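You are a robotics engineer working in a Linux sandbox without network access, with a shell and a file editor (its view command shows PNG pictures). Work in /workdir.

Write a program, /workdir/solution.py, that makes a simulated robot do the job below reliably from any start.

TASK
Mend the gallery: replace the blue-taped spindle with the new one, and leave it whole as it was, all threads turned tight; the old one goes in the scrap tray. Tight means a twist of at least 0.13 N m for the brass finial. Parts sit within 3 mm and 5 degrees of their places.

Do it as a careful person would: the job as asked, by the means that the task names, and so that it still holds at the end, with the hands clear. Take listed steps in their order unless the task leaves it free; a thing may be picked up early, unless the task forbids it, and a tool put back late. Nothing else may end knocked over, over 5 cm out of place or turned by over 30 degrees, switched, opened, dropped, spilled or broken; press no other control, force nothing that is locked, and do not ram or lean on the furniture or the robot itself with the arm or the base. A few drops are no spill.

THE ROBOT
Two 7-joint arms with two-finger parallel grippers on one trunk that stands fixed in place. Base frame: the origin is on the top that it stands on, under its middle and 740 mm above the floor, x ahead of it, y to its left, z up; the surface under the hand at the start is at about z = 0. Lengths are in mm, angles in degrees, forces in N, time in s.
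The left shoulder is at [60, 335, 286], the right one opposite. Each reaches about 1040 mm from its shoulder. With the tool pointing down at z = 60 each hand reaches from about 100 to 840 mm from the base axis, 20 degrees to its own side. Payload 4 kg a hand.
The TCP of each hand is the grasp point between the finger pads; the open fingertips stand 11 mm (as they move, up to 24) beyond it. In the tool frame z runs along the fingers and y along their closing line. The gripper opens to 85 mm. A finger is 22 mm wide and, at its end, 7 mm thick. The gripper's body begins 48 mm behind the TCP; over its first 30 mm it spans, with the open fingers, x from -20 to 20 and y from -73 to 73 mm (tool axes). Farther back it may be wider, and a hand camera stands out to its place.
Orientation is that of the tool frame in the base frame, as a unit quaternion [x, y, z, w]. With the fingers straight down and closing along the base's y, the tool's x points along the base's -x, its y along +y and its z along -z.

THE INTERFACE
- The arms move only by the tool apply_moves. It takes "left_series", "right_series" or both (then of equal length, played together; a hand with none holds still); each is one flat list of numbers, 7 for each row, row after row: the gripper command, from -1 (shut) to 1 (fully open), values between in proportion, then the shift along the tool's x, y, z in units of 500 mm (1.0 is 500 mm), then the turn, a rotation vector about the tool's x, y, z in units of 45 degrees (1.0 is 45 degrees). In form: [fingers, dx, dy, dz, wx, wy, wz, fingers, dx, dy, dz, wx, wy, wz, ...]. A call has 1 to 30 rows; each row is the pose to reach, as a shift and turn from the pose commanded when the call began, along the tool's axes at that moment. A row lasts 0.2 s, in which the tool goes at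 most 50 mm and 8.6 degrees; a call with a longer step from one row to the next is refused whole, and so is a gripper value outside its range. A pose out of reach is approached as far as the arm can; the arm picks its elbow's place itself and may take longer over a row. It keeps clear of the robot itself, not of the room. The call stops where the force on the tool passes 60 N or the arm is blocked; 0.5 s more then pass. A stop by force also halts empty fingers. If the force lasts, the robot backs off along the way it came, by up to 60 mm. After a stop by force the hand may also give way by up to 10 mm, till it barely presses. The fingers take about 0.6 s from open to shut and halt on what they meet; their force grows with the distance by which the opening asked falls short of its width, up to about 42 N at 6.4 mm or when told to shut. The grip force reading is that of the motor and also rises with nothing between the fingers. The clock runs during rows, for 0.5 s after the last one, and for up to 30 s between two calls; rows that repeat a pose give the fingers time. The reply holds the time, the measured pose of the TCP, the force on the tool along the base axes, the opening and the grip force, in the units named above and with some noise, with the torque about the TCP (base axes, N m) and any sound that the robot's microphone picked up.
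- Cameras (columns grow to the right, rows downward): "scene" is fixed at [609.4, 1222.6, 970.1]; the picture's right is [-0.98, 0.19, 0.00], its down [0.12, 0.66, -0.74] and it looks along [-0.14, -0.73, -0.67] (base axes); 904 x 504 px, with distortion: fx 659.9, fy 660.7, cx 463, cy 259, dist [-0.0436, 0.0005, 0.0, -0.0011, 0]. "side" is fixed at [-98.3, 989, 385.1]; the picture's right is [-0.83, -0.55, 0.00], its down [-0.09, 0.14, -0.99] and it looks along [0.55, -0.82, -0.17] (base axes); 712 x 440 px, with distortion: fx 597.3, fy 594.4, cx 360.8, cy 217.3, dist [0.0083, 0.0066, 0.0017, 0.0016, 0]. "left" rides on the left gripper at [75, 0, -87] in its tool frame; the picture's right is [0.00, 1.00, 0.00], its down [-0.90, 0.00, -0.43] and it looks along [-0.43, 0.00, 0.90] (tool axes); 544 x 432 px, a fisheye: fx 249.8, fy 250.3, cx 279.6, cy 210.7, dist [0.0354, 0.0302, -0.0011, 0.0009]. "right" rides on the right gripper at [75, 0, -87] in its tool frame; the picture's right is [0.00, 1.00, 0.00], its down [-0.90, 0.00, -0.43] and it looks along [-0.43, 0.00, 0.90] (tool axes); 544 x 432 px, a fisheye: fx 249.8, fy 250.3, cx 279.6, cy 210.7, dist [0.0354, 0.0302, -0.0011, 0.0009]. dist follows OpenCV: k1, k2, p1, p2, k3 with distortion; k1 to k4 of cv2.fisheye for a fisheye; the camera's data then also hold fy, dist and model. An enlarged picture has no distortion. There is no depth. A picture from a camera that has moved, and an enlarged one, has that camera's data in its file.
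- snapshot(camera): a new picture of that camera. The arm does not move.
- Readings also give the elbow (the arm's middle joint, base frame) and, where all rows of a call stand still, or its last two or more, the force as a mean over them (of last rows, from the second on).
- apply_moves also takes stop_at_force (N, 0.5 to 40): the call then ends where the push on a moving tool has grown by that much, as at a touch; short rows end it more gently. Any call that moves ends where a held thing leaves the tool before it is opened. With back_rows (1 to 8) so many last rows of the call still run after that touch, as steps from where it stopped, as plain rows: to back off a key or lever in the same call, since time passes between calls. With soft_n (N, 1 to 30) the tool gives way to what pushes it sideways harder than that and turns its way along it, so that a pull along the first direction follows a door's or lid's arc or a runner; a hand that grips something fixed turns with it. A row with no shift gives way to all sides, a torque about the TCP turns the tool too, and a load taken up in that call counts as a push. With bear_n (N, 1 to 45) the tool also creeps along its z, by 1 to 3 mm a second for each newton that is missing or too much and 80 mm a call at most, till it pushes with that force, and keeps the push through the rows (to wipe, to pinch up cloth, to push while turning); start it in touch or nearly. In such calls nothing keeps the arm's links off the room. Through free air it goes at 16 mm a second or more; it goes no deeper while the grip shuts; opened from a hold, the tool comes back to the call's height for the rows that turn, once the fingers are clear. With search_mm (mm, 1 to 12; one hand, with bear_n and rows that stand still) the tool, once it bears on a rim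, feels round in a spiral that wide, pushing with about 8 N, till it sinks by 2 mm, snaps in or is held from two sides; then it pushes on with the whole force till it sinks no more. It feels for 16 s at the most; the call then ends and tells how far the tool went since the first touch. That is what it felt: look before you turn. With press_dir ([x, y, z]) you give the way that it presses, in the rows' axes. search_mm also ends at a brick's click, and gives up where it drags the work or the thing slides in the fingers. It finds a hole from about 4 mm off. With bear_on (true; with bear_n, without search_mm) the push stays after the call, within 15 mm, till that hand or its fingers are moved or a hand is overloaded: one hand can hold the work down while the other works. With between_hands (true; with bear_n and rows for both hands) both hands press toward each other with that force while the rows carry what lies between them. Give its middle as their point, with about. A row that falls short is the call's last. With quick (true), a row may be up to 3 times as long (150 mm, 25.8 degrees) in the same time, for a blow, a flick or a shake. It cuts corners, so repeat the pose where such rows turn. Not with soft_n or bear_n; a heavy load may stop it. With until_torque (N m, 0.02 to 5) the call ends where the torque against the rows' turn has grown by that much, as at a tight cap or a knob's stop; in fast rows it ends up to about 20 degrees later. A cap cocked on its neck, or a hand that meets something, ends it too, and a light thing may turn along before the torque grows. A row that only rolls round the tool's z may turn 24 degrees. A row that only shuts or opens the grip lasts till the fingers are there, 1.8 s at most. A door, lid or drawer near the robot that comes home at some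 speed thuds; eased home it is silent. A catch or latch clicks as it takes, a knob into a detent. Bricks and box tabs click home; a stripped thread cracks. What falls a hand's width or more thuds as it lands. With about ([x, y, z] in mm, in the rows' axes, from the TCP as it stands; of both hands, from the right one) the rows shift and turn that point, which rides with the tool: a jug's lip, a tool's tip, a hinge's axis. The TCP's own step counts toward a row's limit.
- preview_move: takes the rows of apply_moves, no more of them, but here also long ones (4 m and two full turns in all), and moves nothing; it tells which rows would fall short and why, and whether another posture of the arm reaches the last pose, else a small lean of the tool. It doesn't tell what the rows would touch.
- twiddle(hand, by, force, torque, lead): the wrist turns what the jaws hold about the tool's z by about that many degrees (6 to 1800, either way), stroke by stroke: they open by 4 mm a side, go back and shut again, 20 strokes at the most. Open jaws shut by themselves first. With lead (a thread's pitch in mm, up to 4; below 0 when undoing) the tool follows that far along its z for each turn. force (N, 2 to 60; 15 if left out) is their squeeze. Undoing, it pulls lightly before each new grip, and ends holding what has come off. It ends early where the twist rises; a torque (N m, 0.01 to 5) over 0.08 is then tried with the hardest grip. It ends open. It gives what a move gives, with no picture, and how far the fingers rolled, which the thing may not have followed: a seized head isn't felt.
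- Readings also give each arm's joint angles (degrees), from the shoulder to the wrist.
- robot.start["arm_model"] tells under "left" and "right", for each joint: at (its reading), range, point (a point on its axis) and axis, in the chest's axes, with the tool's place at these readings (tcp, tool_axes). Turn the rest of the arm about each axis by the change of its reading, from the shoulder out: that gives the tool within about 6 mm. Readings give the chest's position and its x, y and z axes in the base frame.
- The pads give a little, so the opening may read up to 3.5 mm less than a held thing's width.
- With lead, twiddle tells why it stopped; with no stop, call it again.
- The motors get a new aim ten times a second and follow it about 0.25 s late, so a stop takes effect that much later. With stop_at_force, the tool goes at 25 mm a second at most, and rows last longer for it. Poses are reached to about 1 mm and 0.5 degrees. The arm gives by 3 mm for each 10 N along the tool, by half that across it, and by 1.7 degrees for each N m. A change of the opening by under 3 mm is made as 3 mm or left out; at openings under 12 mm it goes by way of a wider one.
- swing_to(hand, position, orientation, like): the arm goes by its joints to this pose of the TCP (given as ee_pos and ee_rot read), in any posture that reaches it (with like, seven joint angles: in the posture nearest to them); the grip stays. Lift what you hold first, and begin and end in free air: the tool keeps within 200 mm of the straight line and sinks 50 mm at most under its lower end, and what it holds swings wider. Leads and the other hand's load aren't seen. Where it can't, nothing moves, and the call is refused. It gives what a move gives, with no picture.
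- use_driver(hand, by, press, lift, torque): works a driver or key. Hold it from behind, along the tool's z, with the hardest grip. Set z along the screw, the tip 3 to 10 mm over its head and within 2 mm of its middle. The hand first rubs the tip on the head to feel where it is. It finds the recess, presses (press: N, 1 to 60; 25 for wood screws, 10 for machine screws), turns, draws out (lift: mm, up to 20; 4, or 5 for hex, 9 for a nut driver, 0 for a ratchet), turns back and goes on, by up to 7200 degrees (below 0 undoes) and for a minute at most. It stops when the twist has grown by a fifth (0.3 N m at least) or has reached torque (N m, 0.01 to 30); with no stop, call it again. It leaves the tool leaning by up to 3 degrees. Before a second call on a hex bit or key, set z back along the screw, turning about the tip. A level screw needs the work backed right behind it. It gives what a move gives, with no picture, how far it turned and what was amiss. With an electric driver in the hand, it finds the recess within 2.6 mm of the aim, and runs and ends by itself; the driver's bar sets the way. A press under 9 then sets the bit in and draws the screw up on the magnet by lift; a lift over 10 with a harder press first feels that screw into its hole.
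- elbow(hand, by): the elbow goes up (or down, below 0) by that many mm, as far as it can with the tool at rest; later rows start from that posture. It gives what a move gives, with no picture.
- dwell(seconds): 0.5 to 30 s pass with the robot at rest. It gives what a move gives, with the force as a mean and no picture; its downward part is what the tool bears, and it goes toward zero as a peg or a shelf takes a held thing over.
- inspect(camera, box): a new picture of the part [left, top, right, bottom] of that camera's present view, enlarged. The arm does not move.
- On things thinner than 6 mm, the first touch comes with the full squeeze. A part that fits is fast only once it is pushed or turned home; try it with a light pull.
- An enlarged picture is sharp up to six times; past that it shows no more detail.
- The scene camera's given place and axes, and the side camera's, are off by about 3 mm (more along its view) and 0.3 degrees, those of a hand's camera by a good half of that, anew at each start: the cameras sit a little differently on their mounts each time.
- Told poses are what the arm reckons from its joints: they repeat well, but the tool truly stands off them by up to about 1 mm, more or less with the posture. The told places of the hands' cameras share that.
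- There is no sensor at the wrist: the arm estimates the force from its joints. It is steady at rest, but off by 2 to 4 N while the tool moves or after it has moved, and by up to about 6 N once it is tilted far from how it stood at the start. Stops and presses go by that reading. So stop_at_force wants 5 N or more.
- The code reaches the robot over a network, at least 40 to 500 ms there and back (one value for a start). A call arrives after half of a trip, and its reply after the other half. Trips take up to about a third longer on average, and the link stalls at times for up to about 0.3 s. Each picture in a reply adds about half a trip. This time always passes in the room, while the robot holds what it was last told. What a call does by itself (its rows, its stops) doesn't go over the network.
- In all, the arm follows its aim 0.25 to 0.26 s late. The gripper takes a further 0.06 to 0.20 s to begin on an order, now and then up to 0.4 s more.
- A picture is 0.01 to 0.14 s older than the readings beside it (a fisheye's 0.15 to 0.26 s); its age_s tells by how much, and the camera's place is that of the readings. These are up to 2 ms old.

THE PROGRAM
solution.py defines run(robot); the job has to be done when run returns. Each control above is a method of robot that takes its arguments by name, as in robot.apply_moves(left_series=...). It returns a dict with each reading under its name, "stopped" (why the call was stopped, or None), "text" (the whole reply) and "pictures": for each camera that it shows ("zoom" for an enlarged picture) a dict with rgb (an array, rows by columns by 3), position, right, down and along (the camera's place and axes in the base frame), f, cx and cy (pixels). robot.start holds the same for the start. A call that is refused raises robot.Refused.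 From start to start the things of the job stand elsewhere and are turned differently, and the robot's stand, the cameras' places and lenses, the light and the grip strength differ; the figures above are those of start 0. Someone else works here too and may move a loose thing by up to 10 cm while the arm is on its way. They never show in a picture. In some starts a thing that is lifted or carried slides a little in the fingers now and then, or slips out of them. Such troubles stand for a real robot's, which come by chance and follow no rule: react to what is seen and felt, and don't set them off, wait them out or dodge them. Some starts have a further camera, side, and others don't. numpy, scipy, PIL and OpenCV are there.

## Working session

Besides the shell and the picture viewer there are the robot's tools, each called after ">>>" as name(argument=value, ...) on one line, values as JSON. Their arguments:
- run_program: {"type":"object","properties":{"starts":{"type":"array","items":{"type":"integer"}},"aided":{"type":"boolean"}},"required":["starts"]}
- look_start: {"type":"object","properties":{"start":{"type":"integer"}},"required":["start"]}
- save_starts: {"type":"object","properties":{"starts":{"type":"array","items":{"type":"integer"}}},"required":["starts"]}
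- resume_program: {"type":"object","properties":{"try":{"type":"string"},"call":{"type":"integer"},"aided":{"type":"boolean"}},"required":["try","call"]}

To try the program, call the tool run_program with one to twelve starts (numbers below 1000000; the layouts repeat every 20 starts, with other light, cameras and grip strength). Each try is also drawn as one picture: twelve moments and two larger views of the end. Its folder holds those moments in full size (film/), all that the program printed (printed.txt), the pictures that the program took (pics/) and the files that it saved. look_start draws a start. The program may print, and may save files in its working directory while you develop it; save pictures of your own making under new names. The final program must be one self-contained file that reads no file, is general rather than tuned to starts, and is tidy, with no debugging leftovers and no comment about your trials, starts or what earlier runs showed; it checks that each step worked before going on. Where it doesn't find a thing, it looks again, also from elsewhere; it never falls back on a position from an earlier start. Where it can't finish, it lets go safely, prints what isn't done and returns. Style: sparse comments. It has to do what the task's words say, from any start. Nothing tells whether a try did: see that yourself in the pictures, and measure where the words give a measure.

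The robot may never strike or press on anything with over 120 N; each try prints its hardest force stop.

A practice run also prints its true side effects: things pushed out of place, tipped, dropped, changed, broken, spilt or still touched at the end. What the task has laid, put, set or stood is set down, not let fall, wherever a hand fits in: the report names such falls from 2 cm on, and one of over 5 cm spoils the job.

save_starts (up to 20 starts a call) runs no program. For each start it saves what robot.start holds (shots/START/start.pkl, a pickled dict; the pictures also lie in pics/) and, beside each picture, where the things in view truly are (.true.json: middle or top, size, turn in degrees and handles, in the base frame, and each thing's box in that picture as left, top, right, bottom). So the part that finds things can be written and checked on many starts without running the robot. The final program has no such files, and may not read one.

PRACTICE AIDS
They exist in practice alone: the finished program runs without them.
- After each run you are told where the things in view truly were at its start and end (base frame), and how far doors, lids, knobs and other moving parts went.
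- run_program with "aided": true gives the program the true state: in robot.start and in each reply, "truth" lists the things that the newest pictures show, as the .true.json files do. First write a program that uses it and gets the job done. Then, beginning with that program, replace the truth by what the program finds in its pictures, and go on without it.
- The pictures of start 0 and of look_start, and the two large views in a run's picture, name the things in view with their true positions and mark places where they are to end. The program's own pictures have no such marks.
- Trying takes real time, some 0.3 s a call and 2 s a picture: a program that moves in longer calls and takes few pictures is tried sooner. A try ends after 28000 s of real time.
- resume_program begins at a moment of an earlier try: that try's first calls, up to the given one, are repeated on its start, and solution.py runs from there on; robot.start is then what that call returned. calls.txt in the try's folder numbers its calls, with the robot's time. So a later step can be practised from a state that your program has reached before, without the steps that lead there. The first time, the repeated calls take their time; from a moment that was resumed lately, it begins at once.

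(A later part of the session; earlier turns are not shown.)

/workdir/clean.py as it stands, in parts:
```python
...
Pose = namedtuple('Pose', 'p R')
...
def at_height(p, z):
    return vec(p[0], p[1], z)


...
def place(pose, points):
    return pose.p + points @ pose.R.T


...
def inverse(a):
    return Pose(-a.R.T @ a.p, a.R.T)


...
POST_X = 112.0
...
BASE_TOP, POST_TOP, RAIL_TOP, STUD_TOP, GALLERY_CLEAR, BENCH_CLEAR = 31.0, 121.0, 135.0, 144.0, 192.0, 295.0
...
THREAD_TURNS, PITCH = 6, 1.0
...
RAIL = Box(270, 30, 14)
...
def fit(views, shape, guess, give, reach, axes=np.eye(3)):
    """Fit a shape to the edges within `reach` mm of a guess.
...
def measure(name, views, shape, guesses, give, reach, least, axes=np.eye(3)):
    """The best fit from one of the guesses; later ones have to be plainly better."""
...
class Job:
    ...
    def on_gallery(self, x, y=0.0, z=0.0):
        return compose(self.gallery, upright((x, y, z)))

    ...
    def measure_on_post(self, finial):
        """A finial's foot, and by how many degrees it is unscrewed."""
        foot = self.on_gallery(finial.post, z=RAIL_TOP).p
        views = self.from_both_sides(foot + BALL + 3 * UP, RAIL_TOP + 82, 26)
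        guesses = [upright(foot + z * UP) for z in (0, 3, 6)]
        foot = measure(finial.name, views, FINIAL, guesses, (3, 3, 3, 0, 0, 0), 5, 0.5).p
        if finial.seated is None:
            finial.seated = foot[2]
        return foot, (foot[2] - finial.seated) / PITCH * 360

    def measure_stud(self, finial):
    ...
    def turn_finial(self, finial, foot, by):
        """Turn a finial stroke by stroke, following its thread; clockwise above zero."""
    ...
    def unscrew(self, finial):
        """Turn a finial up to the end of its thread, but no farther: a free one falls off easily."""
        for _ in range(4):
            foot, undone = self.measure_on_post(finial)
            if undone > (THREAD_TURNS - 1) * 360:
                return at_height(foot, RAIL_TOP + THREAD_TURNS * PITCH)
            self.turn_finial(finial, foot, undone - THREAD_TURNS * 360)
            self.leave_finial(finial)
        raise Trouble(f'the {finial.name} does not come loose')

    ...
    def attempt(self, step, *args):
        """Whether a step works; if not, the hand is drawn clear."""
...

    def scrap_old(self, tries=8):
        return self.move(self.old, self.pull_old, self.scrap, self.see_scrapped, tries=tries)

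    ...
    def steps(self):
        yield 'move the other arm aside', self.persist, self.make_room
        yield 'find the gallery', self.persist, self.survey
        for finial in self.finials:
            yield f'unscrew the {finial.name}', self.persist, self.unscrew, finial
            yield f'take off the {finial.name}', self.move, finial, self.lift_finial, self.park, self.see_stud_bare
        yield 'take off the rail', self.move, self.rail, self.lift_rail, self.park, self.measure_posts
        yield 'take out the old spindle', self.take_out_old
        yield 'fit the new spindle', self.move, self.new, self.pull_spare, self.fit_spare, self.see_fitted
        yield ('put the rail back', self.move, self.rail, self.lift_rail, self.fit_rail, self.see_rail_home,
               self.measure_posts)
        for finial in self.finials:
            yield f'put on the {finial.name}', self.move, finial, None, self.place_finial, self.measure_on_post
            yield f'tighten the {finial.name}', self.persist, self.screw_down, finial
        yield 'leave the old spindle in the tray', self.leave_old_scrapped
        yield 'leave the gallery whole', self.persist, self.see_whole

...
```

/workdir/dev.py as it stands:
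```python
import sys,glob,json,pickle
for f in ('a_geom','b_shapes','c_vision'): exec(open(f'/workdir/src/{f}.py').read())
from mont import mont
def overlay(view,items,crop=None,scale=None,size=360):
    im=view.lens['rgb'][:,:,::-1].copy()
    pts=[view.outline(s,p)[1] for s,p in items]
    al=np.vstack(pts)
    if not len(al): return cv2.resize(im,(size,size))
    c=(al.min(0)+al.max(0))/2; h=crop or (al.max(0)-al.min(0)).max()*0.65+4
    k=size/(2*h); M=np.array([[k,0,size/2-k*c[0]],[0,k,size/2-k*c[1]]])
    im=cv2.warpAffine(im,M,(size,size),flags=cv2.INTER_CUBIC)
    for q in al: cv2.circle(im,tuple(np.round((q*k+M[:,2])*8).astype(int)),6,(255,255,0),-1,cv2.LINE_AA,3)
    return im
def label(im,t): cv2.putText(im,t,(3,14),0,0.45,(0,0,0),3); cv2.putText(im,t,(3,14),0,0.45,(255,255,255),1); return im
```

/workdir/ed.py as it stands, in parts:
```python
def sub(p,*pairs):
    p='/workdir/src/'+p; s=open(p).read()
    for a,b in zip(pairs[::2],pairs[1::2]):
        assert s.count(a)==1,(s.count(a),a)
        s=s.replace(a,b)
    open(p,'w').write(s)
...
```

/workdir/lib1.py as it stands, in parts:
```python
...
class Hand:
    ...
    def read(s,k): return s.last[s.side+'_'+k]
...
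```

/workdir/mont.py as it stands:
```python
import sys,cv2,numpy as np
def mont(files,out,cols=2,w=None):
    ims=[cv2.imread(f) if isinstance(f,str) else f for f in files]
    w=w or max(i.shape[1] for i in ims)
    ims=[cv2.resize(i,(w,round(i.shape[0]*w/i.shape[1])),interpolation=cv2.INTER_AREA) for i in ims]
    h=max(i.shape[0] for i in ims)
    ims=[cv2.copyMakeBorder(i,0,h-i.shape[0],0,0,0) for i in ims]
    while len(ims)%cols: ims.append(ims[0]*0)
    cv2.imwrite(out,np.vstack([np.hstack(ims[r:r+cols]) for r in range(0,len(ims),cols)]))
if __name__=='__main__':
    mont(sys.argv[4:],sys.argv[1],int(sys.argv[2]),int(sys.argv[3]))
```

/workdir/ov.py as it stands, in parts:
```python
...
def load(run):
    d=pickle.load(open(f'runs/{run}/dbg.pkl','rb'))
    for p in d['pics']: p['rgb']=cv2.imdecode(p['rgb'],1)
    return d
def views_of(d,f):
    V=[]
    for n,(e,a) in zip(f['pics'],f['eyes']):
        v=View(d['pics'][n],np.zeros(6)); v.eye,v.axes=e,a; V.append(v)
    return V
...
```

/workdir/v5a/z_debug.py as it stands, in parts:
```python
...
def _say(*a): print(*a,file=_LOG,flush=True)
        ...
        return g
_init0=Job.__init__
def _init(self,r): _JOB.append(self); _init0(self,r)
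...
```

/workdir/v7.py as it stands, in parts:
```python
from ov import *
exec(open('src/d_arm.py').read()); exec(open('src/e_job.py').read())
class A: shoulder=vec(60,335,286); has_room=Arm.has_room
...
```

```bash
cd /workdir; cat src/b_shapes.py; sed -n 1,200p src/c_vision.py
```

```text
# ---------------------------------------------------------------- shapes

class Lathe:
    """A turned part, given by (z, radius) corners from foot to top."""

    def __init__(self, *corners):
        self.corners = np.array(corners, float)
        self.length = self.corners[-1, 0]
        line = np.vstack([[self.corners[0, 0], 0], self.corners, [self.length, 0]])
        rows, before = [], None
        for a, b in zip(line, line[1:]):
            slope = math.atan2(a[1] - b[1], b[0] - a[0])
            if before is not None:
                rows += [(*a, s) for s in np.linspace(before, slope, 6)]
            rows += [(*c, slope) for c in np.linspace(a, b, 2 + int(np.linalg.norm(b - a)))]
            before = slope
        z, r, slope = np.array(rows).T[:, :, None]
        around = np.linspace(0, 2 * np.pi, 73)[None]
        cos, sin, one = np.cos(around), np.sin(around), np.ones_like(around)
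        self.skin = np.stack([r * cos, r * sin, z * one], -1)
        self.normals = np.stack([np.cos(slope) * cos, np.cos(slope) * sin, np.sin(slope) * one], -1)
        self.hull = self.skin[::3, ::6].reshape(-1, 3)

    def contains(self, points):
        radius = np.interp(points[..., 2], *self.corners.T, left=0, right=0)
        return np.hypot(points[..., 0], points[..., 1]) < radius

    def outline(self, eye):
        """Points of the silhouette seen from `eye`, and its tangents there."""
        facing = np.sum((eye - self.skin) * self.normals, -1)
        both = np.concatenate([self.skin, self.normals], -1)
        found = []
        for f, g in ((facing, both), (facing.T, both.swapaxes(0, 1))):
            flips = f[:-1] * f[1:] < 0
            share = (f[:-1][flips] / (f[:-1][flips] - f[1:][flips]))[:, None]
            found.append(g[:-1][flips] * (1 - share) + g[1:][flips] * share)
        points, normals = np.hsplit(np.vstack(found), 2)
        keep = np.unique(np.round(points / 0.8), axis=0, return_index=True)[1]
        points, normals, rays = points[keep], unit(normals[keep]), unit(points[keep] - eye)
        along = np.arange(-self.length, self.length, 0.7)[:, None, None]
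        free = ~self.contains(points + 0.4 * normals + along * rays).any(0)
        return points[free], np.cross(normals, rays)[free]


class Edges:
    """Fixed edges: points with their tangents."""

    def __init__(self, points, tangents):
        self.points, self.tangents = points, tangents

    def outline(self, eye):
        return self.points, self.tangents


class Group:
    def __init__(self, *members):
        self.members = members

    def outline(self, eye):
        return [np.vstack(part) for part in zip(*[member.outline(eye) for member in self.members])]


class Box:
    """A box on z = 0; an edge shows where one of its two faces does."""

    def __init__(self, length, width, height):
        self.hull = grid((-length / 2, length / 2), (-width / 2, width / 2), (0, height))
        edges = Group(*[line(a, b) for a, b in combinations(self.hull, 2) if np.sum(a != b) == 1])
        self.points, self.tangents = edges.outline(None)
        self.faces = np.sign(self.points - self.hull.mean(0)) * (self.tangents == 0)

    def outline(self, eye):
        seen = ((eye - self.points) * self.faces > 0).any(1)
        return self.points[seen], self.tangents[seen]


def circle(centre, radius):
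    angles = np.linspace(0, 2 * np.pi, 40, endpoint=False)
    out = np.outer(np.cos(angles), X) + np.outer(np.sin(angles), Y)
    return Edges(np.add(centre, radius * out), np.cross(UP, out))


def line(a, b):
    points = np.linspace(a, b, int(math.dist(a, b) / 2))[1:-1]
    return Edges(points, 0 * points + unit(np.subtract(b, a)))


def hand_points(gap):
    """Points on the fingers, the gripper's body and its camera, in the tool frame."""
    fingers = grid((-11, 11), np.outer((-1, 1), (gap / 2 + 2, gap / 2 + 10)).flat, (22, 0, -20, -40))
    body = grid((-24, 24), range(-72, 73, 12), (-48, -90))
    return np.vstack([fingers, body, grid((58, 92), (-20, 0, 20), (-70, -105))])


WRIST = np.vstack([circle((0, 0, z), 45).points[::4] for z in range(-120, -271, -30)])
POST_X = 112.0
SLOTS = (-66.0, -22.0, 22.0, 66.0)
BASE_TOP, POST_TOP, RAIL_TOP, STUD_TOP, GALLERY_CLEAR, BENCH_CLEAR = 31.0, 121.0, 135.0, 144.0, 192.0, 295.0
TENON, SPINDLE_FOOT, BLOCK_FOOT = 8.0, 23.0, 14.0
BALL = 26.0 * UP
THREAD_TURNS, PITCH = 6, 1.0
FINIAL_LEAN = 8.0

FINIAL = Lathe((0, 11), (11, 11), (11.01, 6), (14, 6), (18, 11.5), (22, 13), (30, 13), (36, 9.7), (40, 2.8))
SPINDLE = Lathe((0, 3), (1, 4), (8, 4), (8.01, 7.5), (15, 7.5), (17, 5), (20.3, 6.8), (21.7, 6.8), (25, 4.9),
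                (33.5, 5.9), (43.5, 7.9), (61.5, 7.9), (72, 5.9), (80.2, 4.9), (83.5, 6.8), (85, 6.8),
                (88.2, 5), (90.3, 7.5), (98, 7.5), (98.01, 4), (105, 4), (106, 3))
POST = Group(Lathe((0, 2.9), (22, 2.9), (23, 2)), circle((0, 0, 0), 11))
STUD_END = Group(Lathe((14, 2.9), (22, 2.9), (23, 2)), circle((0, 0, 23), 2))
RAIL = Box(270, 30, 14)
RAIL_HOLE = circle((POST_X, 0, 14), 3.63)
RAIL_FRONT = Group(RAIL, RAIL_HOLE)
RAIL_SOCKET = circle((SLOTS[-1], 0, 14), 4.4)
SOCKET = circle((0, 0, 0), 4.4)


# ---------------------------------------------------------------- vision

class View:
    """A picture of the hand's camera; `mount` corrects the camera's told place and axes."""

    def __init__(self, picture, mount):
        self.lens = picture
        self.rgb = cv2.GaussianBlur(picture['rgb'].astype(np.float32), (0, 0), 0.8)
        axes = np.column_stack([picture[k] for k in ('right', 'down', 'along')])
        self.told = Pose(np.array(picture['position'], float), Rotation.from_matrix(axes).as_matrix())
        self.remount(mount)

    def remount(self, mount):
        self.eye, self.axes = compose(self.told, Pose(mount[:3], spin(mount[3:])))
        return self

    def project(self, points):
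        lens = self.lens
        x, y, z = np.moveaxis((points - self.eye) @ self.axes, -1, 0)
        if lens.get('model') == 'fisheye':
            r = np.hypot(x, y) + 1e-9
            angle = np.arctan2(r, z)
            scale = angle * np.polyval([*lens['dist'][::-1], 1], angle ** 2) / r
        else:
            scale = 1 / np.maximum(z, 1e-3)
        return np.stack([lens['cx'] + lens['f'] * x * scale,
                         lens['cy'] + lens.get('fy', lens['f']) * y * scale], -1)

    def inside(self, pixels, margin=3):
        size = np.array(self.rgb.shape[1::-1])
        return ((pixels > margin) & (pixels < size - 1 - margin)).all(-1)

    def sample(self, pixels, image=None):
        image = self.rgb if image is None else image
        flat = pixels.reshape(-1, 2).astype(np.float32)
        rows = np.resize(flat, (len(flat) // 1024 + 1, 1024, 2))
        values = cv2.remap(image, rows, None, cv2.INTER_LINEAR, borderMode=cv2.BORDER_REPLICATE)
        return values.reshape(-1, *image.shape[2:])[:len(flat)].reshape(*pixels.shape[:-1], *image.shape[2:])

    def find(self, mask, points):
        pixels = self.project(points)
        return self.sample(pixels, mask) * self.inside(pixels)

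    def pixel_size(self, point):
        return np.linalg.norm(point - self.eye) / self.lens['f']

    def outline(self, shape, pose):
        """The shape's edge points in its own frame, their pixels and their normals in the picture."""
        local, tangents = shape.outline(pose.R.T @ (self.eye - pose.p))
        points = place(pose, local)
        pixels = self.project(points)
        across = unit((self.project(points + 0.1 * tangents @ pose.R.T) - pixels)[:, ::-1] * [1, -1])
        seen = np.flatnonzero(self.inside(pixels))
        cell = max(2.0, 0.8 / self.pixel_size(pose.p))
        keep = seen[np.unique(np.round(pixels[seen] / cell), axis=0, return_index=True)[1]]
        return local[keep], pixels[keep], across[keep]

    def contrast(self, pixels, across):
        step = self.sample(pixels + 1.2 * across) - self.sample(pixels - 1.2 * across)
        return np.linalg.norm(step, axis=-1)

    def edges(self, pixels, across, reach):
        """Offset and strength of the plainest edge within `reach` pixels of each point."""
        offsets = np.arange(-math.ceil(2 * reach) - 1, math.ceil(2 * reach) + 2) / 2
        lines = pixels[:, None] + offsets[:, None] * across[:, None]
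        side = across[:, None, ::-1] * [1, -1]
        strength = sum(self.contrast(lines + k * side, across[:, None]) for k in (-1.5, 0, 1.5)) / 3
        a, b, c = strength[:, :-2], strength[:, 1:-1], strength[:, 2:]
        peaks = np.where((b >= a) & (b > c), b, 0)
        best = np.argmax(peaks * np.exp(-0.5 * (offsets[1:-1] / reach) ** 2), 1)
        pick = np.arange(len(best)), best
        fine = (a - c)[pick] / np.minimum((a - 2 * b + c)[pick], -1e-6) / 4
        return offsets[1:-1][best] + np.clip(fine, -0.25, 0.25), peaks[pick]


def sweep(views, shape, pose, reach, ways=(X, Y)):
    """Shift a pose by up to `reach` mm along two ways, to where its outline lies best on edges; with a score."""
    step = max(reach / 16, 0.8 * min(view.pixel_size(pose.p) for view in views))
    run = np.arange(-math.ceil(reach / step), math.ceil(reach / step) + 1) * step
    shifts = grid(run, run)[:, :2] @ ways
    score, count = np.zeros(len(shifts)), 0
    for view in views:
        local, _, across = view.outline(shape, pose)
        if len(local):
            pixels = view.project(place(pose, local) + shifts[:, None])
            wide = across * max(1.0, 0.6 * step / view.pixel_size(pose.p))
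            score += np.tanh(view.contrast(pixels, wide) / 40).sum(1)
            count += len(local)
    return Pose(pose.p + shifts[np.argmax(score)], pose.R), score.max() / max(count, 1)


def fit(views, shape, guess, give, reach, axes=np.eye(3)):
    """Fit a shape to the edges within `reach` mm of a guess.

    `give` says how far it may be off, along and about the axes (mm, degrees). Several views may
    disagree a little. Returns the pose and the share of the outline that lies on an edge.
    """
    give = vec(*give, *[0.5 * (len(views) > 1)] * 2 * len(views))
    free = give > 0
    pose, _ = sweep(views, shape, guess, reach, axes.T[np.argsort(-give[:3], kind='stable')[:2]])
    state = np.zeros(len(give))
    state[:3] = (pose.p - guess.p) @ axes
    slips = state[6:].reshape(-1, 2)

    def posed(values):
        state[free] = values
        return Pose(guess.p + axes @ state[:3], spin(axes @ state[3:6]) @ guess.R)

    def misfit(values):
        now, parts = posed(values), [values / give[free]]
        for view, slip, local, found, across, weight in matches:
            off = (view.project(place(now, local)) - found) * view.pixel_size(now.p) + slip
            parts.append(weight * np.arcsinh(np.sum(off * across, -1) / 0.12))
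        return np.concatenate(parts)

    for width in [3] * (len(views) > 1) + [1.5, 0.75, 0.5, 0.4]:
        matches, hits = [], []
        for view, slip in zip(views, slips):
            local, pixels, across = view.outline(shape, pose)
            if len(local):
                size = view.pixel_size(pose.p)
                pixels = pixels + slip / size
                sharpness = max(0.9, 0.3 / size, 0.002 * view.lens['f'])
                offset, strength = view.edges(pixels, across, max(2.0, width / size, 1.3 * sharpness))
                weight = 0.5 * np.clip((strength - 6) / 20, 0, 1)
                matches.append((view, slip, local, pixels + offset[:, None] * across, across, weight))
                hits.append((strength > 10) & (np.abs(offset) < sharpness))
        if not matches:
            return pose, 0.0
        pose = posed(least_squares(misfit, state[free].copy(), max_nfev=15).x)
    return pose, float(np.concatenate(hits).mean()) * (np.abs(slips).max() < 2)


def measure(name, views, shape, guesses, give, reach, least, axes=np.eye(3)):
    """The best fit from one of the guesses; later ones have to be plainly better."""
    fits = [fit(views, shape, guess, give, reach, axes) for guess in guesses]
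    best = max(share for _, share in fits)
    if best < least:
        raise Trouble(f'the {name} is not where it should be')
    return next(pose for pose, share in fits if share > best - 0.03)


def tints(rgb):
    """Redness (red over green) and yellowness (green over blue), as logarithms."""
    return -np.diff(np.log(rgb + 4), axis=-1)


class Colours:
    """Tells materials apart, by the light's grey and the bench's colour as seen on the spot."""

    def __init__(self, view):
        found = tints(view.rgb)[(view.rgb.min(-1) > 70) & (view.rgb.max(-1) < 250)]
        self.grey, self.bench = np.median(found, 0), None
        for _ in range(4):
            self.grey = np.median(found[np.abs(found - self.grey).max(1) < 0.08], 0)

    def mask(self, view, name):
        red, yellow = np.moveaxis(tints(view.rgb) - self.grey, -1, 0)
        found = {'brass': (yellow > 0.4) & (yellow > red + 0.15) & (red > -0.1),
                 'spindle': (red > 0.28) & (yellow > 0.14) & (yellow < red + 0.15),
                 'tape': (red + yellow < -0.5) & (yellow < -0.2),
                 'tray': (red > 0.45) & (yellow < 0.1)}[name]
        return (found & (view.rgb.max(-1) > 45)).astype(np.float32)

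    def bare(self, view):
        off = np.abs(tints(view.rgb) - tints(self.bench)).max(-1)
        return ((off < 0.11) & (view.rgb.mean(-1) > 0.68 * self.bench.mean())).astype(np.float32)

    def wood(self, view):
        red, yellow = np.moveaxis(tints(view.rgb) - tints(self.bench), -1, 0)
        return ((red > 0.18) & (yellow > 0.1) & (yellow < red + 0.15) & (view.rgb.max(-1) > 45)).astype(np.float32)

    def over_bare_bench(self, views, points):
        """Points that some view sees against the bare bench: nothing can be there."""
        return np.any([view.find(self.bare(view), points) > 0.5 for view in views], 0)


class Plan:
    """A map of the bench on which pictures are laid out at a given height."""
    STEP = 2.0

    def __init__(self):
        xs, ys = np.arange(0, 860, self.STEP), np.arange(-160, 640, self.STEP)
        self.points = grid(xs, ys).reshape(len(xs), len(ys), 3)

    def lay(self, view, image, z):
        return view.find(image, self.points + z * UP)

    def at(self, image, points):
        cells = np.round((points - self.points[0, 0])[..., :2] / self.STEP).astype(int)
        cells = np.clip(cells, 0, np.array(image.shape[:2]) - 1)
        return image[cells[..., 0], cells[..., 1]]

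    def disc(self, radius):
        size = 2 * round(radius / self.STEP) + 1
        return cv2.getStructuringElement(cv2.MORPH_ELLIPSE, (size, size))

    def mean(self, image, radius):
        disc = self.disc(radius).astype(np.float32)
```

```bash
cd /workdir; cat ov.py; cat refit.py
```

```text
from dev import *
def load(run):
    d=pickle.load(open(f'runs/{run}/dbg.pkl','rb'))
    for p in d['pics']: p['rgb']=cv2.imdecode(p['rgb'],1)
    return d
def views_of(d,f):
    V=[]
    for n,(e,a) in zip(f['pics'],f['eyes']):
        v=View(d['pics'][n],np.zeros(6)); v.eye,v.axes=e,a; V.append(v)
    return V
def tiles(run,sel,size=330,d=None):
    d=d or load(run); ims=[]
    for i,f in enumerate(d['fits']):
        if sel(i,f):
            for v in views_of(d,f):
                ims.append(label(overlay(v,[(globals()[f['shape']],Pose(*f['pose']))],size=size),f"{run[-7:]} {i} {f['who'][-22:]} {f['share']:.2f}"))
    return ims
if __name__=='__main__':
    run=sys.argv[1]; ids=eval(sys.argv[2]); cols=int(sys.argv[3]); size=int(sys.argv[4])
    mont(tiles(run,lambda i,f:i in ids,size),'pics/m.png',cols,size)
from ov import *
from multiprocessing import Pool
def one(r):
    d=load(r); out=[]
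    for i,f in enumerate(d['fits']):
        if f['shape'] not in globals(): continue
        p,s=fit(views_of(d,f),globals()[f['shape']],Pose(*f['guess']),f['give'],f['reach'],f['axes'])
        out.append((r,i,f['who'].split('/')[-1],f['shape'],f['share'],s,np.linalg.norm(p.p-f['pose'][0]),tuple(f['pics'])))
    return out
if __name__=='__main__':
    R=sum(Pool(4).map(one,sys.argv[1:]),[]); pickle.dump(R,open('refit.pkl','wb'))
```

```bash
cd /workdir; python3 ov.py 041_start7518 "(23,28)" 2 560; cat dev.py | head -40
```

```text
import sys,glob,json,pickle
for f in ('a_geom','b_shapes','c_vision'): exec(open(f'/workdir/src/{f}.py').read())
from mont import mont
def overlay(view,items,crop=None,scale=None,size=360):
    im=view.lens['rgb'][:,:,::-1].copy()
    pts=[view.outline(s,p)[1] for s,p in items]
    al=np.vstack(pts)
    if not len(al): return cv2.resize(im,(size,size))
    c=(al.min(0)+al.max(0))/2; h=crop or (al.max(0)-al.min(0)).max()*0.65+4
    k=size/(2*h); M=np.array([[k,0,size/2-k*c[0]],[0,k,size/2-k*c[1]]])
    im=cv2.warpAffine(im,M,(size,size),flags=cv2.INTER_CUBIC)
    for q in al: cv2.circle(im,tuple(np.round((q*k+M[:,2])*8).astype(int)),6,(255,255,0),-1,cv2.LINE_AA,3)
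    return im
def label(im,t): cv2.putText(im,t,(3,14),0,0.45,(0,0,0),3); cv2.putText(im,t,(3,14),0,0.45,(255,255,255),1); return im
```

View /workdir/pics/m.png

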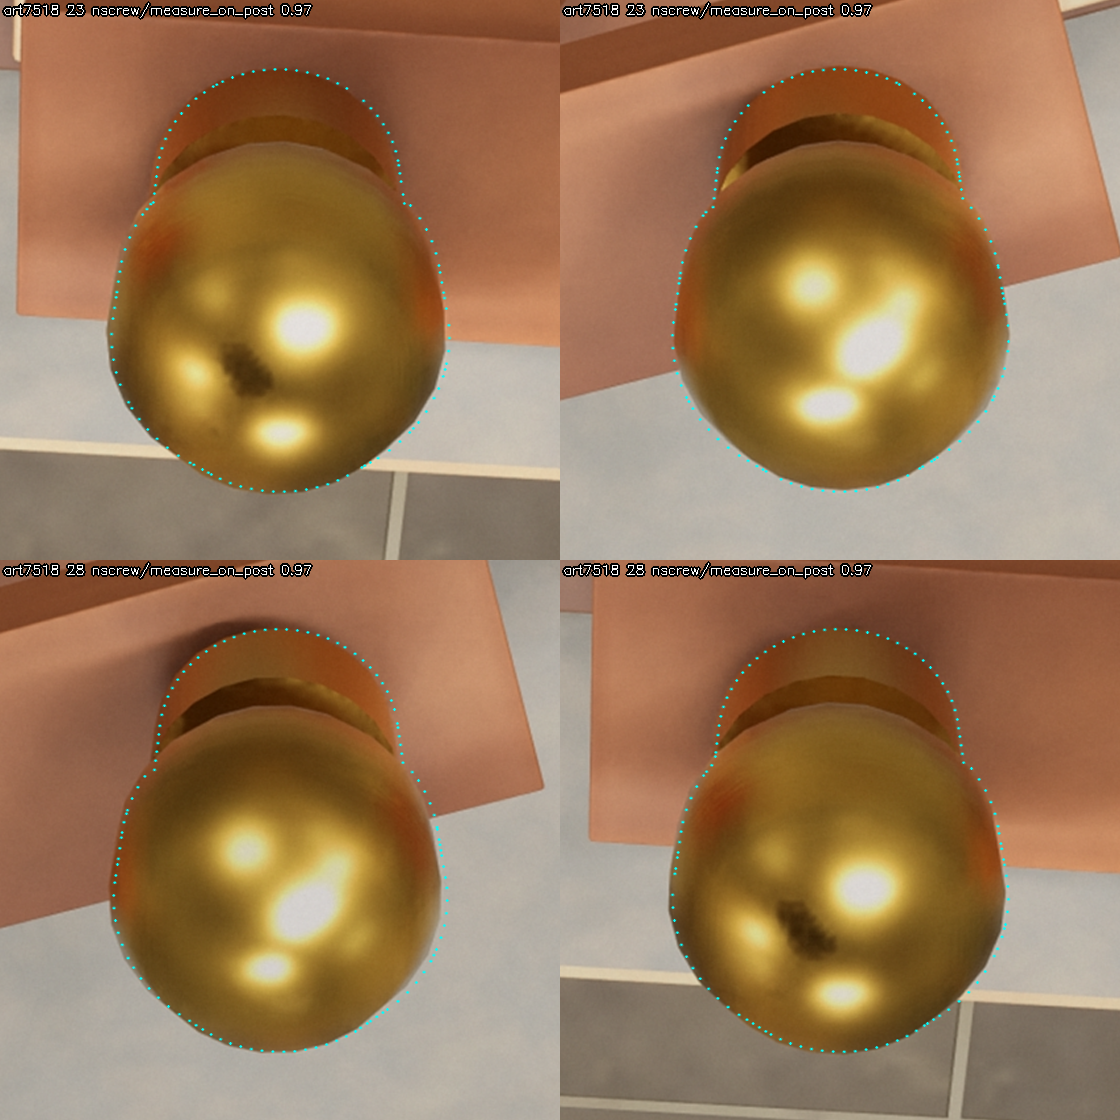

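```bash
cd /workdir; cat > t11.py <<'E'
from ov import *
from multiprocessing import Pool
def one(r):
    d=load(r); G=Pose(*d['gallery']); groups={}
    for f in d['fits']:
        if f['who'].endswith('measure_on_post') and f['shape']=='FINIAL': groups.setdefault(tuple(f['pics']),[]).append(f)
    out=[]
    for pics,F in groups.items():
        best=max(f['share'] for f in F)
        if best<0.5: continue
        f=next(f for f in F if f['share']>best-0.03); V=views_of(d,f); foot=f['pose'][0]
        post=math.copysign(POST_X,place(inverse(G),foot)[0])
        home=Pose(at_height(foot-post*G.R[:,0],POST_TOP),G.R)
        p,s=fit(V,RAIL,home,(2,2,2,0,0,0.3),2,G.R)
        out.append((r,f['who'][0],post,foot[2],p.p[2]+14,s))
    return out
if __name__=='__main__':
    runs=[x.split('/')[1] for a in sys.argv[1:] for x in sorted(glob.glob(f'runs/{a}_*/dbg.pkl'))]
    R=Pool(4).map(one,runs); pickle.dump(R,open('t11.pkl','wb'))
    for o in R:
        s=o[0][0].ljust(15)
        for post in (POST_X,-POST_X):
            s+=' |'+''.join(' %s%.1f(%.1f,%d)'%(k[1],k[3]-k[4],k[4]-135,100*k[5]) for k in o if k[2]==post)
        print(s)
E
time python3 t11.py 038 039 041
```

```text
038_start112    | u0.5(-1.5,80) u6.5(-1.4,80) l6.5(-1.5,80) m6.5(-1.4,83) s6.6(-1.4,82) s0.5(-1.7,79) | u0.3(-0.8,78) u6.3(-1.0,82) l6.2(-0.8,82) m6.2(-1.3,81) s6.3(-1.2,80) s0.1(-1.2,79)
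038_start113    | u0.7(-0.6,84) u6.7(-0.8,83) l6.7(-0.8,84) m6.8(-0.7,85) s6.7(-0.6,83) s0.6(-0.7,85) | u0.5(-0.2,79) u6.6(-0.2,83) l6.6(-0.3,79) m6.5(-0.1,83) s6.5(-0.2,78) s0.5(-0.3,80)
038_start114    | u0.6(-0.7,81) u6.6(-0.6,83) l6.5(-0.9,84) m6.6(-0.7,84) s6.6(-0.8,83) s0.3(-0.9,83) | u0.4(-1.0,80) u6.4(-0.7,81) l6.6(-0.8,82) m6.4(-0.7,83) s6.5(-0.7,82) s0.1(-0.5,78)
038_start115    | u0.4(-0.7,82) u6.3(-0.6,83) l6.4(-0.6,82) m6.3(-0.6,82) s6.5(-0.7,82) s0.2(-0.7,82) | u0.2(-0.5,83) u6.3(-0.8,81) l6.2(-0.7,82) m6.3(-0.7,82) s6.3(-0.8,81) s0.2(-0.8,81)
038_start116    | u0.5(-0.2,82) u6.6(-0.2,83) l6.5(-0.3,81) m6.6(-0.5,79) s6.6(-0.4,79) s0.6(-0.4,83) | u0.5(-0.3,82) u6.5(-0.3,85) l6.4(-0.4,82) m6.5(-0.5,82) s6.5(-0.4,81) s0.5(-0.5,80)
038_start117    | u0.8(-0.7,83) u6.8(-0.6,84) l6.8(-0.6,82) m6.8(-0.6,82) s6.7(-0.6,81) s0.6(-0.4,82) | u0.5(-0.5,82) u6.7(-0.2,82) l6.7(-0.4,83) m6.7(-0.5,83) s6.5(-0.3,82) s0.5(-0.4,83)
038_start118    | u0.8(-1.1,80) u6.6(-1.2,80) l6.6(-1.3,83) m6.7(-1.2,82) s6.6(-1.4,82) s0.7(-1.2,79) | u0.5(-1.2,79) u6.5(-1.2,80) l6.4(-1.2,82) m6.5(-1.2,82) s6.6(-1.3,79) s0.5(-1.1,80)
038_start119    | u0.4(-0.4,79) u6.5(-0.5,82) l6.5(-0.5,79) m6.7(-0.7,80) s6.7(-0.5,82) s0.4(-0.6,82) | u0.3(-0.2,79) u6.4(-0.5,79) l6.3(-0.6,80) m6.4(-0.4,83) s6.5(-0.4,82) s0.4(-0.5,83)
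038_start120    | u0.6(-1.0,82) u6.8(-1.1,82) l6.7(-1.1,82) m6.7(-1.1,83) s6.6(-0.9,81) s0.4(-0.9,82) | u0.4(-0.8,85) u6.5(-0.9,83) l6.6(-0.8,83) m6.4(-0.8,80) s6.5(-0.9,81) s0.3(-0.8,85)
038_start122    | u0.7(-1.2,84) u6.7(-1.4,83) l6.7(-1.3,82) m6.8(-1.2,82) s6.8(-1.3,82) s0.6(-1.0,84) | u0.4(-0.9,80) u6.5(-0.8,85) l6.3(-0.8,84) m6.3(-0.9,83) s6.4(-1.0,84) s0.2(-0.6,82)
038_start125    | u0.7(-1.4,82) u6.9(-1.4,84) l6.8(-1.6,82) m6.9(-1.6,85) s6.8(-1.5,82) s0.8(-1.6,82) | u0.4(-1.0,81) u6.6(-1.1,80) l6.6(-1.0,78) m6.4(-1.0,79) s6.5(-1.3,79) s0.5(-1.2,78)
038_start127    | u0.6(-0.6,83) u6.9(-0.6,82) l6.8(-0.5,82) m6.8(-0.7,81) s6.7(-0.7,83) s0.4(-0.6,83) | u0.3(-0.0,81) u6.7(-0.2,83) l6.6(-0.2,80) m6.5(-0.3,83) s6.5(-0.3,81) s0.5(-0.2,75)
039_start202    | u0.7(-0.6,82) u6.8(-0.5,82) l6.8(-0.5,79) m6.8(-0.7,80) s6.7(-0.5,79) s0.8(-0.8,85) | u0.5(-0.2,82) u6.5(-0.2,76) l6.7(-0.2,84) m6.6(-0.3,84) s6.7(-0.4,84) s0.5(-0.6,82)
039_start209    | u0.7(-0.5,81) u6.7(-0.3,83) l6.7(-0.5,82) m6.7(-0.7,82) s6.8(-0.3,82) s0.7(-0.6,83) | u0.5(-0.3,78) u6.8(-0.4,79) l6.8(-0.2,80) m6.7(-0.1,79) s6.7(-0.2,79) s0.7(-0.1,78)
039_start213    | u0.6(-0.6,78) u6.7(-0.5,82) l6.7(-0.6,80) m6.7(-0.7,80) s6.8(-0.8,81) s0.6(-0.5,81) | u0.6(-0.3,79) u6.6(-0.6,80) l6.6(-0.4,79) m6.6(-0.5,79) s6.6(-0.5,79) s0.7(-0.5,79)
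039_start218    | u0.6(-0.5,82) u6.5(-0.6,83) l6.5(-0.5,83) m6.7(-0.5,82) s6.6(-0.7,81) s0.7(-0.6,82) | u0.4(-0.3,79) u6.5(-0.5,82) l6.4(-0.6,83) m6.3(-0.4,79) s6.4(-0.4,79) s0.5(-0.6,79)
039_start225    | u0.5(-1.2,81) u6.5(-1.0,81) l6.6(-1.2,81) m6.6(-1.2,83) s6.6(-1.3,83) s0.4(-1.3,80) | u0.3(-0.9,80) u6.4(-1.2,78) l6.4(-0.9,80) m6.3(-0.7,78) s6.5(-1.0,80) s0.3(-0.8,79)
039_start227    | u0.7(-0.5,83) u6.8(-0.5,82) l6.8(-1.0,83) m6.8(-0.6,82) s6.8(-0.7,83) s0.7(-0.7,82) | u0.6(-0.5,82) u6.7(-0.1,81) l6.6(0.1,80) m6.7(-0.5,84) s6.6(-0.4,84) s0.5(-0.3,82)
039_start235    | u0.6(-1.0,83) u6.6(-0.7,82) l6.7(-0.5,81) m6.8(-0.8,84) s6.7(-0.8,85) s0.6(-0.8,81) | u0.2(-0.2,83) u6.3(-0.5,83) l6.3(-0.3,83) m6.3(-0.1,82) s6.2(-0.3,82) s0.7(-0.9,81)
039_start248    | u0.4(-0.3,82) u6.2(-0.3,82) l6.3(-0.2,84) m6.3(-0.4,83) s6.4(-0.1,81) s0.3(-0.1,82) | u0.4(-0.4,77) u6.4(-0.5,81) l6.4(-0.7,80) m6.3(-0.3,82) s6.3(-0.4,81) s0.3(-0.6,78)
039_start250    | u0.4(-1.8,84) u6.2(-1.7,82) l6.3(-1.6,82) m6.4(-1.7,80) s6.5(-1.7,81) s0.3(-1.7,83) | u-0.3(-0.7,82) u6.0(-1.2,83) l5.9(-1.1,83) m5.8(-1.0,84) s5.9(-1.3,82) s-0.2(-1.1,81)
039_start261    | u0.8(-0.4,82) u6.8(-0.1,82) l6.7(0.5,84) m6.8(-0.0,80) s6.8(-0.1,81) s0.6(-0.1,85) | u0.4(0.0,81) u6.5(-0.0,80) l6.4(0.2,79) m6.5(0.0,78) s6.6(0.1,80) s0.4(-0.1,78)
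039_start276    | u0.5(-0.7,81) u6.5(-0.6,80) l6.4(-0.5,80) m6.5(-0.6,81) s6.6(-0.6,80) s0.5(-0.7,81) | u0.2(-0.4,80) u6.2(-0.5,82) l6.1(-0.5,83) m6.2(-0.6,82) s6.2(-0.5,83) s0.2(-0.6,80)
039_start297    | u0.6(-1.0,81) u6.4(-0.8,83) l6.6(-0.9,82) m6.5(-0.9,81) s6.5(-0.9,81) s0.4(-0.7,80) | u0.3(-0.7,79) u6.4(-0.6,80) l6.3(-0.6,81) m6.1(-0.5,82) s6.2(-0.5,83) s0.2(-0.5,83)
041_start7518   | u0.4(0.1,80) u5.9(-0.9,83) |
real	0m21.386s
user	0m37.865s
sys	0m2.491s
```

```bash
cd /workdir; python3 - <<'E'
from ed import *
sub('src/e_job.py',
'''        """A finial's foot, and by how many degrees it is unscrewed."""
''','''        """A finial's foot, and by how many degrees it is unscrewed; the rail in the same views is the datum."""
''',
'''        if finial.seated is None:
            finial.seated = foot[2]
        return foot, (foot[2] - finial.seated) / PITCH * 360
''','''        home = Pose(at_height(foot - finial.post * self.gallery.R[:, 0], POST_TOP), self.gallery.R)
        height = foot[2] - measure('rail', views, RAIL, [home], (2, 2, 2, 0, 0, 0.3), 2, 0.4, home.R).p[2]
        if finial.seated is None:
            finial.seated = height
        return foot, (height - finial.seated) / PITCH * 360
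''',
'''            if undone > (THREAD_TURNS - 1) * 360:
                return at_height(foot, RAIL_TOP + THREAD_TURNS * PITCH)
            self.turn_finial(finial, foot, undone - THREAD_TURNS * 360)
''','''            if undone > (THREAD_TURNS - 1.5) * 360:
                return at_height(foot, RAIL_TOP + THREAD_TURNS * PITCH)
            margin = 150 if undone else 0
            self.turn_finial(finial, foot, undone + margin - THREAD_TURNS * 360)
''',
'''    def scrap_old(self, tries=8):
''','''    def loosen(self, finial):
        """A finial that has left its stud meanwhile has to be looked for on the bench."""
        for _ in range(4):
            if self.attempt(self.unscrew, finial):
                return True
            if self.attempt(self.see_stud_bare, finial):
                finial.left_at = self.on_gallery(finial.post).p
                return True
        return False

    def scrap_old(self, tries=8):
''',
"self.persist, self.unscrew, finial","self.loosen, finial")
E
grep -n "seated" src/*.py; sh mk.sh; sed -n '/^class Part/,/^# ------.* arm/p' clean.py
```

```text
src/c_vision.py:338:        self.post, self.seated = post, None
src/e_job.py:343:        if finial.seated is None:
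src/e_job.py:344:            finial.seated = foot[2]
src/e_job.py:345:        return foot, (foot[2] - finial.seated) / PITCH * 360
1514 clean.py
class Part:
    """A part's slant is the angle from the tool's axis to its own, toward the camera."""
    span, least_fit = 0.0, 0.58

    def __init__(self, name):
        self.name = name
        self.left_at = self.spot = None

    def is_itself(self, views, colours, pose):
        return True

    def gripped(self, pose, tool):
        """Its pose once the fingers have shut on it."""
        return pose

    def may_rest(self, slant):
        return True


class Finial(Part):
    shape = held_shape = FINIAL
    widths, gap, size, sight = (26, 40), 38.0, 36.0, (20 * UP, 30)

    def __init__(self, name, post):
        super().__init__(name)
        self.post, self.seated = post, None

    def sightings(self, views, colours, where):
        brass = laid_out(views, lambda view: colours.mask(view, 'brass'), 18)
        return [(p, [upright(p)] + [lying(p, 20, yaw, 11, 5.2) for yaw in range(0, 360, 10)])
                for p in PLAN.balls(brass * where, 0.22)[:3]]

    def grips(self, pose):
        ball, axis = place(pose, BALL), pose.R[:, 2]
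        if axis[2] > 0.7:
            return [around_ball(ball, yaw, lean) for lean in (FINIAL_LEAN, 20, 35)
                    for yaw in (-90, 0, -45, 45, 90, -135, 135)]
        return [pinch(ball - 6 * axis * (abs(turn) == 90), 13.4, azimuth(axis) + turn, lean)
                for turn in (0, 180, 40, -40, 90, -90, 140, -140) for lean in (15, 0, -20, 37)]

    def gripped(self, pose, tool):
        """The pads turn a lying finial square to themselves."""
        R = spin(UP * nearest_turn(heading(tool.R) - azimuth(pose.R[:, 2]), 0, 90)) @ pose.R
        return Pose(place(pose, BALL) - R @ BALL, R)

    def resting(self, slant):
        """The hand's heading and lean that stand it up, or else lay it down."""
        return -90, -slant if -45 < slant < 25 else 0


class Rail(Part):
    shape, held_shape, least_fit = RAIL, RAIL_FRONT, 0.7
    widths, gap, size, span, sight = (30, 14), 46.0, 150.0, 120.0, (vec(POST_X - 20, 0, 14), 36)

    def sightings(self, views, colours, where):
        tilts = [spin(Y * pitch) @ spin(X * roll) for pitch in (0, 3, -3, 6, -6) for roll in (0, 90, 20, -20, 50, -50)]
        return [(p, [self.resting_at(p, spin(UP * nearest_turn(yaw, 0, 180)) @ tilt) for tilt in tilts])
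                for p, yaw in bars_in(views, colours, 270, 30, 0.3, where)]

    def resting_at(self, middle, R):
        """With its lowest corner on the bench."""
        return Pose(at_height(middle, np.abs(R[2]) @ (135, 15, 7)) - 7 * R[:, 2], R)

    def grips(self, pose):
        middle = place(pose, vec(8, 0, 7))
        R = max((pose.R @ spin(X * roll) for roll in (0, 90, -90)), key=lambda R: R[2, 2])
        above = 7 if np.allclose(R, pose.R) else 15
        return [compose(Pose(middle, R), pinch(0 * X, above, 0, lean, 23)) for lean in (0, 12, 24)]

    def resting(self, slant):
        return 0, -slant


class Spindle(Part):
    shape = held_shape = SPINDLE
    widths, gap, size, span, sight = (15,), 28.0, 70.0, 50.0, (53 * UP, 36)

    def __init__(self, name, taped):
        super().__init__(name)
        self.taped = taped

    def sightings(self, views, colours, where):
        if self.taped:
            spots = PLAN.peaks(PLAN.mean(laid_out(views, lambda view: colours.mask(view, 'tape'), 15), 8) * where, 0.2)
        else:
            spots = [p for p, _ in bars_in(views, colours, 104, 14, 0.3, where)]
        rests = (7.8, 0), (22, 18), (22, -18), (30, 0)
        return [(p, [lying(p, 53, yaw, *rest) for yaw in range(0, 180, 6) for rest in rests]) for p in spots[:4]]

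    def is_itself(self, views, colours, pose):
        axis = place(pose, np.outer(range(20, 87, 2), UP))
        return self.taped == (max(view.find(colours.mask(view, 'tape'), axis).sum() for view in views) > 2)

    def grips(self, pose):
        return [pinch(place(pose, (53 + way * shift) * UP), 7.8, azimuth(-way * pose.R[:, 2]), lean)
                for lean in (-25, 0, 20, 37) for shift in (0, 35) for way in (1, -1)]

    def gripped(self, pose, tool):
        """Its two ends are alike; the one toward the camera counts as its foot."""
        return compose(pose, Pose(SPINDLE.length * UP, spin(180 * X))) if pose.R[:, 2] @ tool.R[:, 0] > 0 else pose

    def resting(self, slant):
        return 0, max(-90 - slant, -55)

    def may_rest(self, slant):
        return slant < -75


# ---------------------------------------------------------------- armTraceback (most recent call last):
  File "<stdin>", line 2, in <module>
  File "/workdir/ed.py", line 2, in sub
    p='/workdir/src/'+p; s=open(p).read()
                           ~~~~^^^
FileNotFoundError: [Errno 2] No such file or directory: '/workdir/src/src/e_job.py'
```

```bash
cd /workdir; python3 - <<'E'
from ed import *
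sub('e_job.py',
'''        """A finial's foot, and by how many degrees it is unscrewed."""
''','''        """A finial's foot, and by how many degrees it is unscrewed; the rail in the same views is the datum."""
''',
'''        if finial.seated is None:
            finial.seated = foot[2]
        return foot, (foot[2] - finial.seated) / PITCH * 360
''','''        home = Pose(at_height(foot - finial.post * self.gallery.R[:, 0], POST_TOP), self.gallery.R)
        height = foot[2] - measure('rail', views, RAIL, [home], (2, 2, 2, 0, 0, 0.3), 2, 0.4, home.R).p[2]
        if finial.seated is None:
            finial.seated = height
        return foot, (height - finial.seated) / PITCH * 360
''',
'''            if undone > (THREAD_TURNS - 1) * 360:
                return at_height(foot, RAIL_TOP + THREAD_TURNS * PITCH)
            self.turn_finial(finial, foot, undone - THREAD_TURNS * 360)
''','''            if undone > (THREAD_TURNS - 1.5) * 360:
                return at_height(foot, RAIL_TOP + THREAD_TURNS * PITCH)
            margin = 150 if undone else 0
            self.turn_finial(finial, foot, undone + margin - THREAD_TURNS * 360)
''',
'''    def scrap_old(self, tries=8):
''','''    def loosen(self, finial):
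        """A finial that has left its stud meanwhile has to be looked for on the bench."""
        for _ in range(4):
            if self.attempt(self.unscrew, finial):
                return True
            if self.attempt(self.see_stud_bare, finial):
                finial.left_at = self.on_gallery(finial.post).p
                return True
        return False

    def scrap_old(self, tries=8):
''',
"self.persist, self.unscrew, finial","self.loosen, finial")
E
sh mk.sh; diff v5a/clean.py clean.py 2>/dev/null || diff <(cat v5a/[a-e]_*.py) clean.py; sed -n '/^def _play/,/^Arm.play/p' src/z_debug.py >/dev/null; python3 -c "
import pickle
for s in (3,18): print(s, round(pickle.load(open(f'shots/{s}/start.pkl','rb'))['left_ee_pos'][0],1))"; grep -m1 -o "#1 .*" runs/041_start7518/dbg.txt | cut -c1-120
```

```text
1527 clean.py
1126c1126
<         """A finial's foot, and by how many degrees it is unscrewed."""
---
>         """A finial's foot, and by how many degrees it is unscrewed; the rail in the same views is the datum."""
1130a1131,1132
>         home = Pose(at_height(foot - finial.post * self.gallery.R[:, 0], POST_TOP), self.gallery.R)
>         height = foot[2] - measure('rail', views, RAIL, [home], (2, 2, 2, 0, 0, 0.3), 2, 0.4, home.R).p[2]
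1132,1133c1134,1135
<             finial.seated = foot[2]
<         return foot, (foot[2] - finial.seated) / PITCH * 360
---
>             finial.seated = height
>         return foot, (height - finial.seated) / PITCH * 360
1173c1175
<             if undone > (THREAD_TURNS - 1) * 360:
---
>             if undone > (THREAD_TURNS - 1.5) * 360:
1175c1177,1178
<             self.turn_finial(finial, foot, undone - THREAD_TURNS * 360)
---
>             margin = 150 if undone else 0
>             self.turn_finial(finial, foot, undone + margin - THREAD_TURNS * 360)
1467a1471,1480
>     def loosen(self, finial):
>         """A finial that has left its stud meanwhile has to be looked for on the bench."""
>         for _ in range(4):
>             if self.attempt(self.unscrew, finial):
>                 return True
>             if self.attempt(self.see_stud_bare, finial):
>                 finial.left_at = self.on_gallery(finial.post).p
>                 return True
>         return False
> 
1482c1495
<             yield f'unscrew the {finial.name}', self.persist, self.unscrew, finial
---
>             yield f'unscrew the {finial.name}', self.loosen, finial
3 370.5
18 439.1
#1 1.1 make_room/swing [376.   17.7 349.3] e [-0.2 -0.2 -0.7] yaw 180.0 [0.  0.1] F [-0.1, -0.9, 0.1] Mz -0.09 w 85.1 0.
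```

```bash
cd /workdir; cp src/z_debug.py z_debug_plain.py; python3 - <<'E'
import pickle
key=lambda s: round(pickle.load(open(f'shots/{s}/start.pkl','rb'))['left_ee_pos'][0],1)
over={key(3):('far',-520),key(18):('near',-520),key(6):('far',900)}
s=open('src/z_debug.py').read()
add='''_OVER=%r
_tf0=Job.turn_finial
def _tf(self,finial,foot,by):
    k=round(self.robot.start['left_ee_pos'][0],1)
    if k in _OVER and _OVER[k][0] in finial.name and by<0:
        by+=_OVER.pop(k)[1]; print('INJECT turn',by)
    _say('  TURN',finial.name,round(by))
    return _tf0(self,finial,foot,by)
Job.turn_finial=_tf
'''%over
s=s.replace("_init0=Job.__init__",add+"_init0=Job.__init__")
open('src/z_debug.py','w').write(s); print(over)
E
sh mk.sh
```

```text
{370.5: ('far', -520), 439.1: ('near', -520), 367.1: ('far', 900)}
1527 clean.py
```

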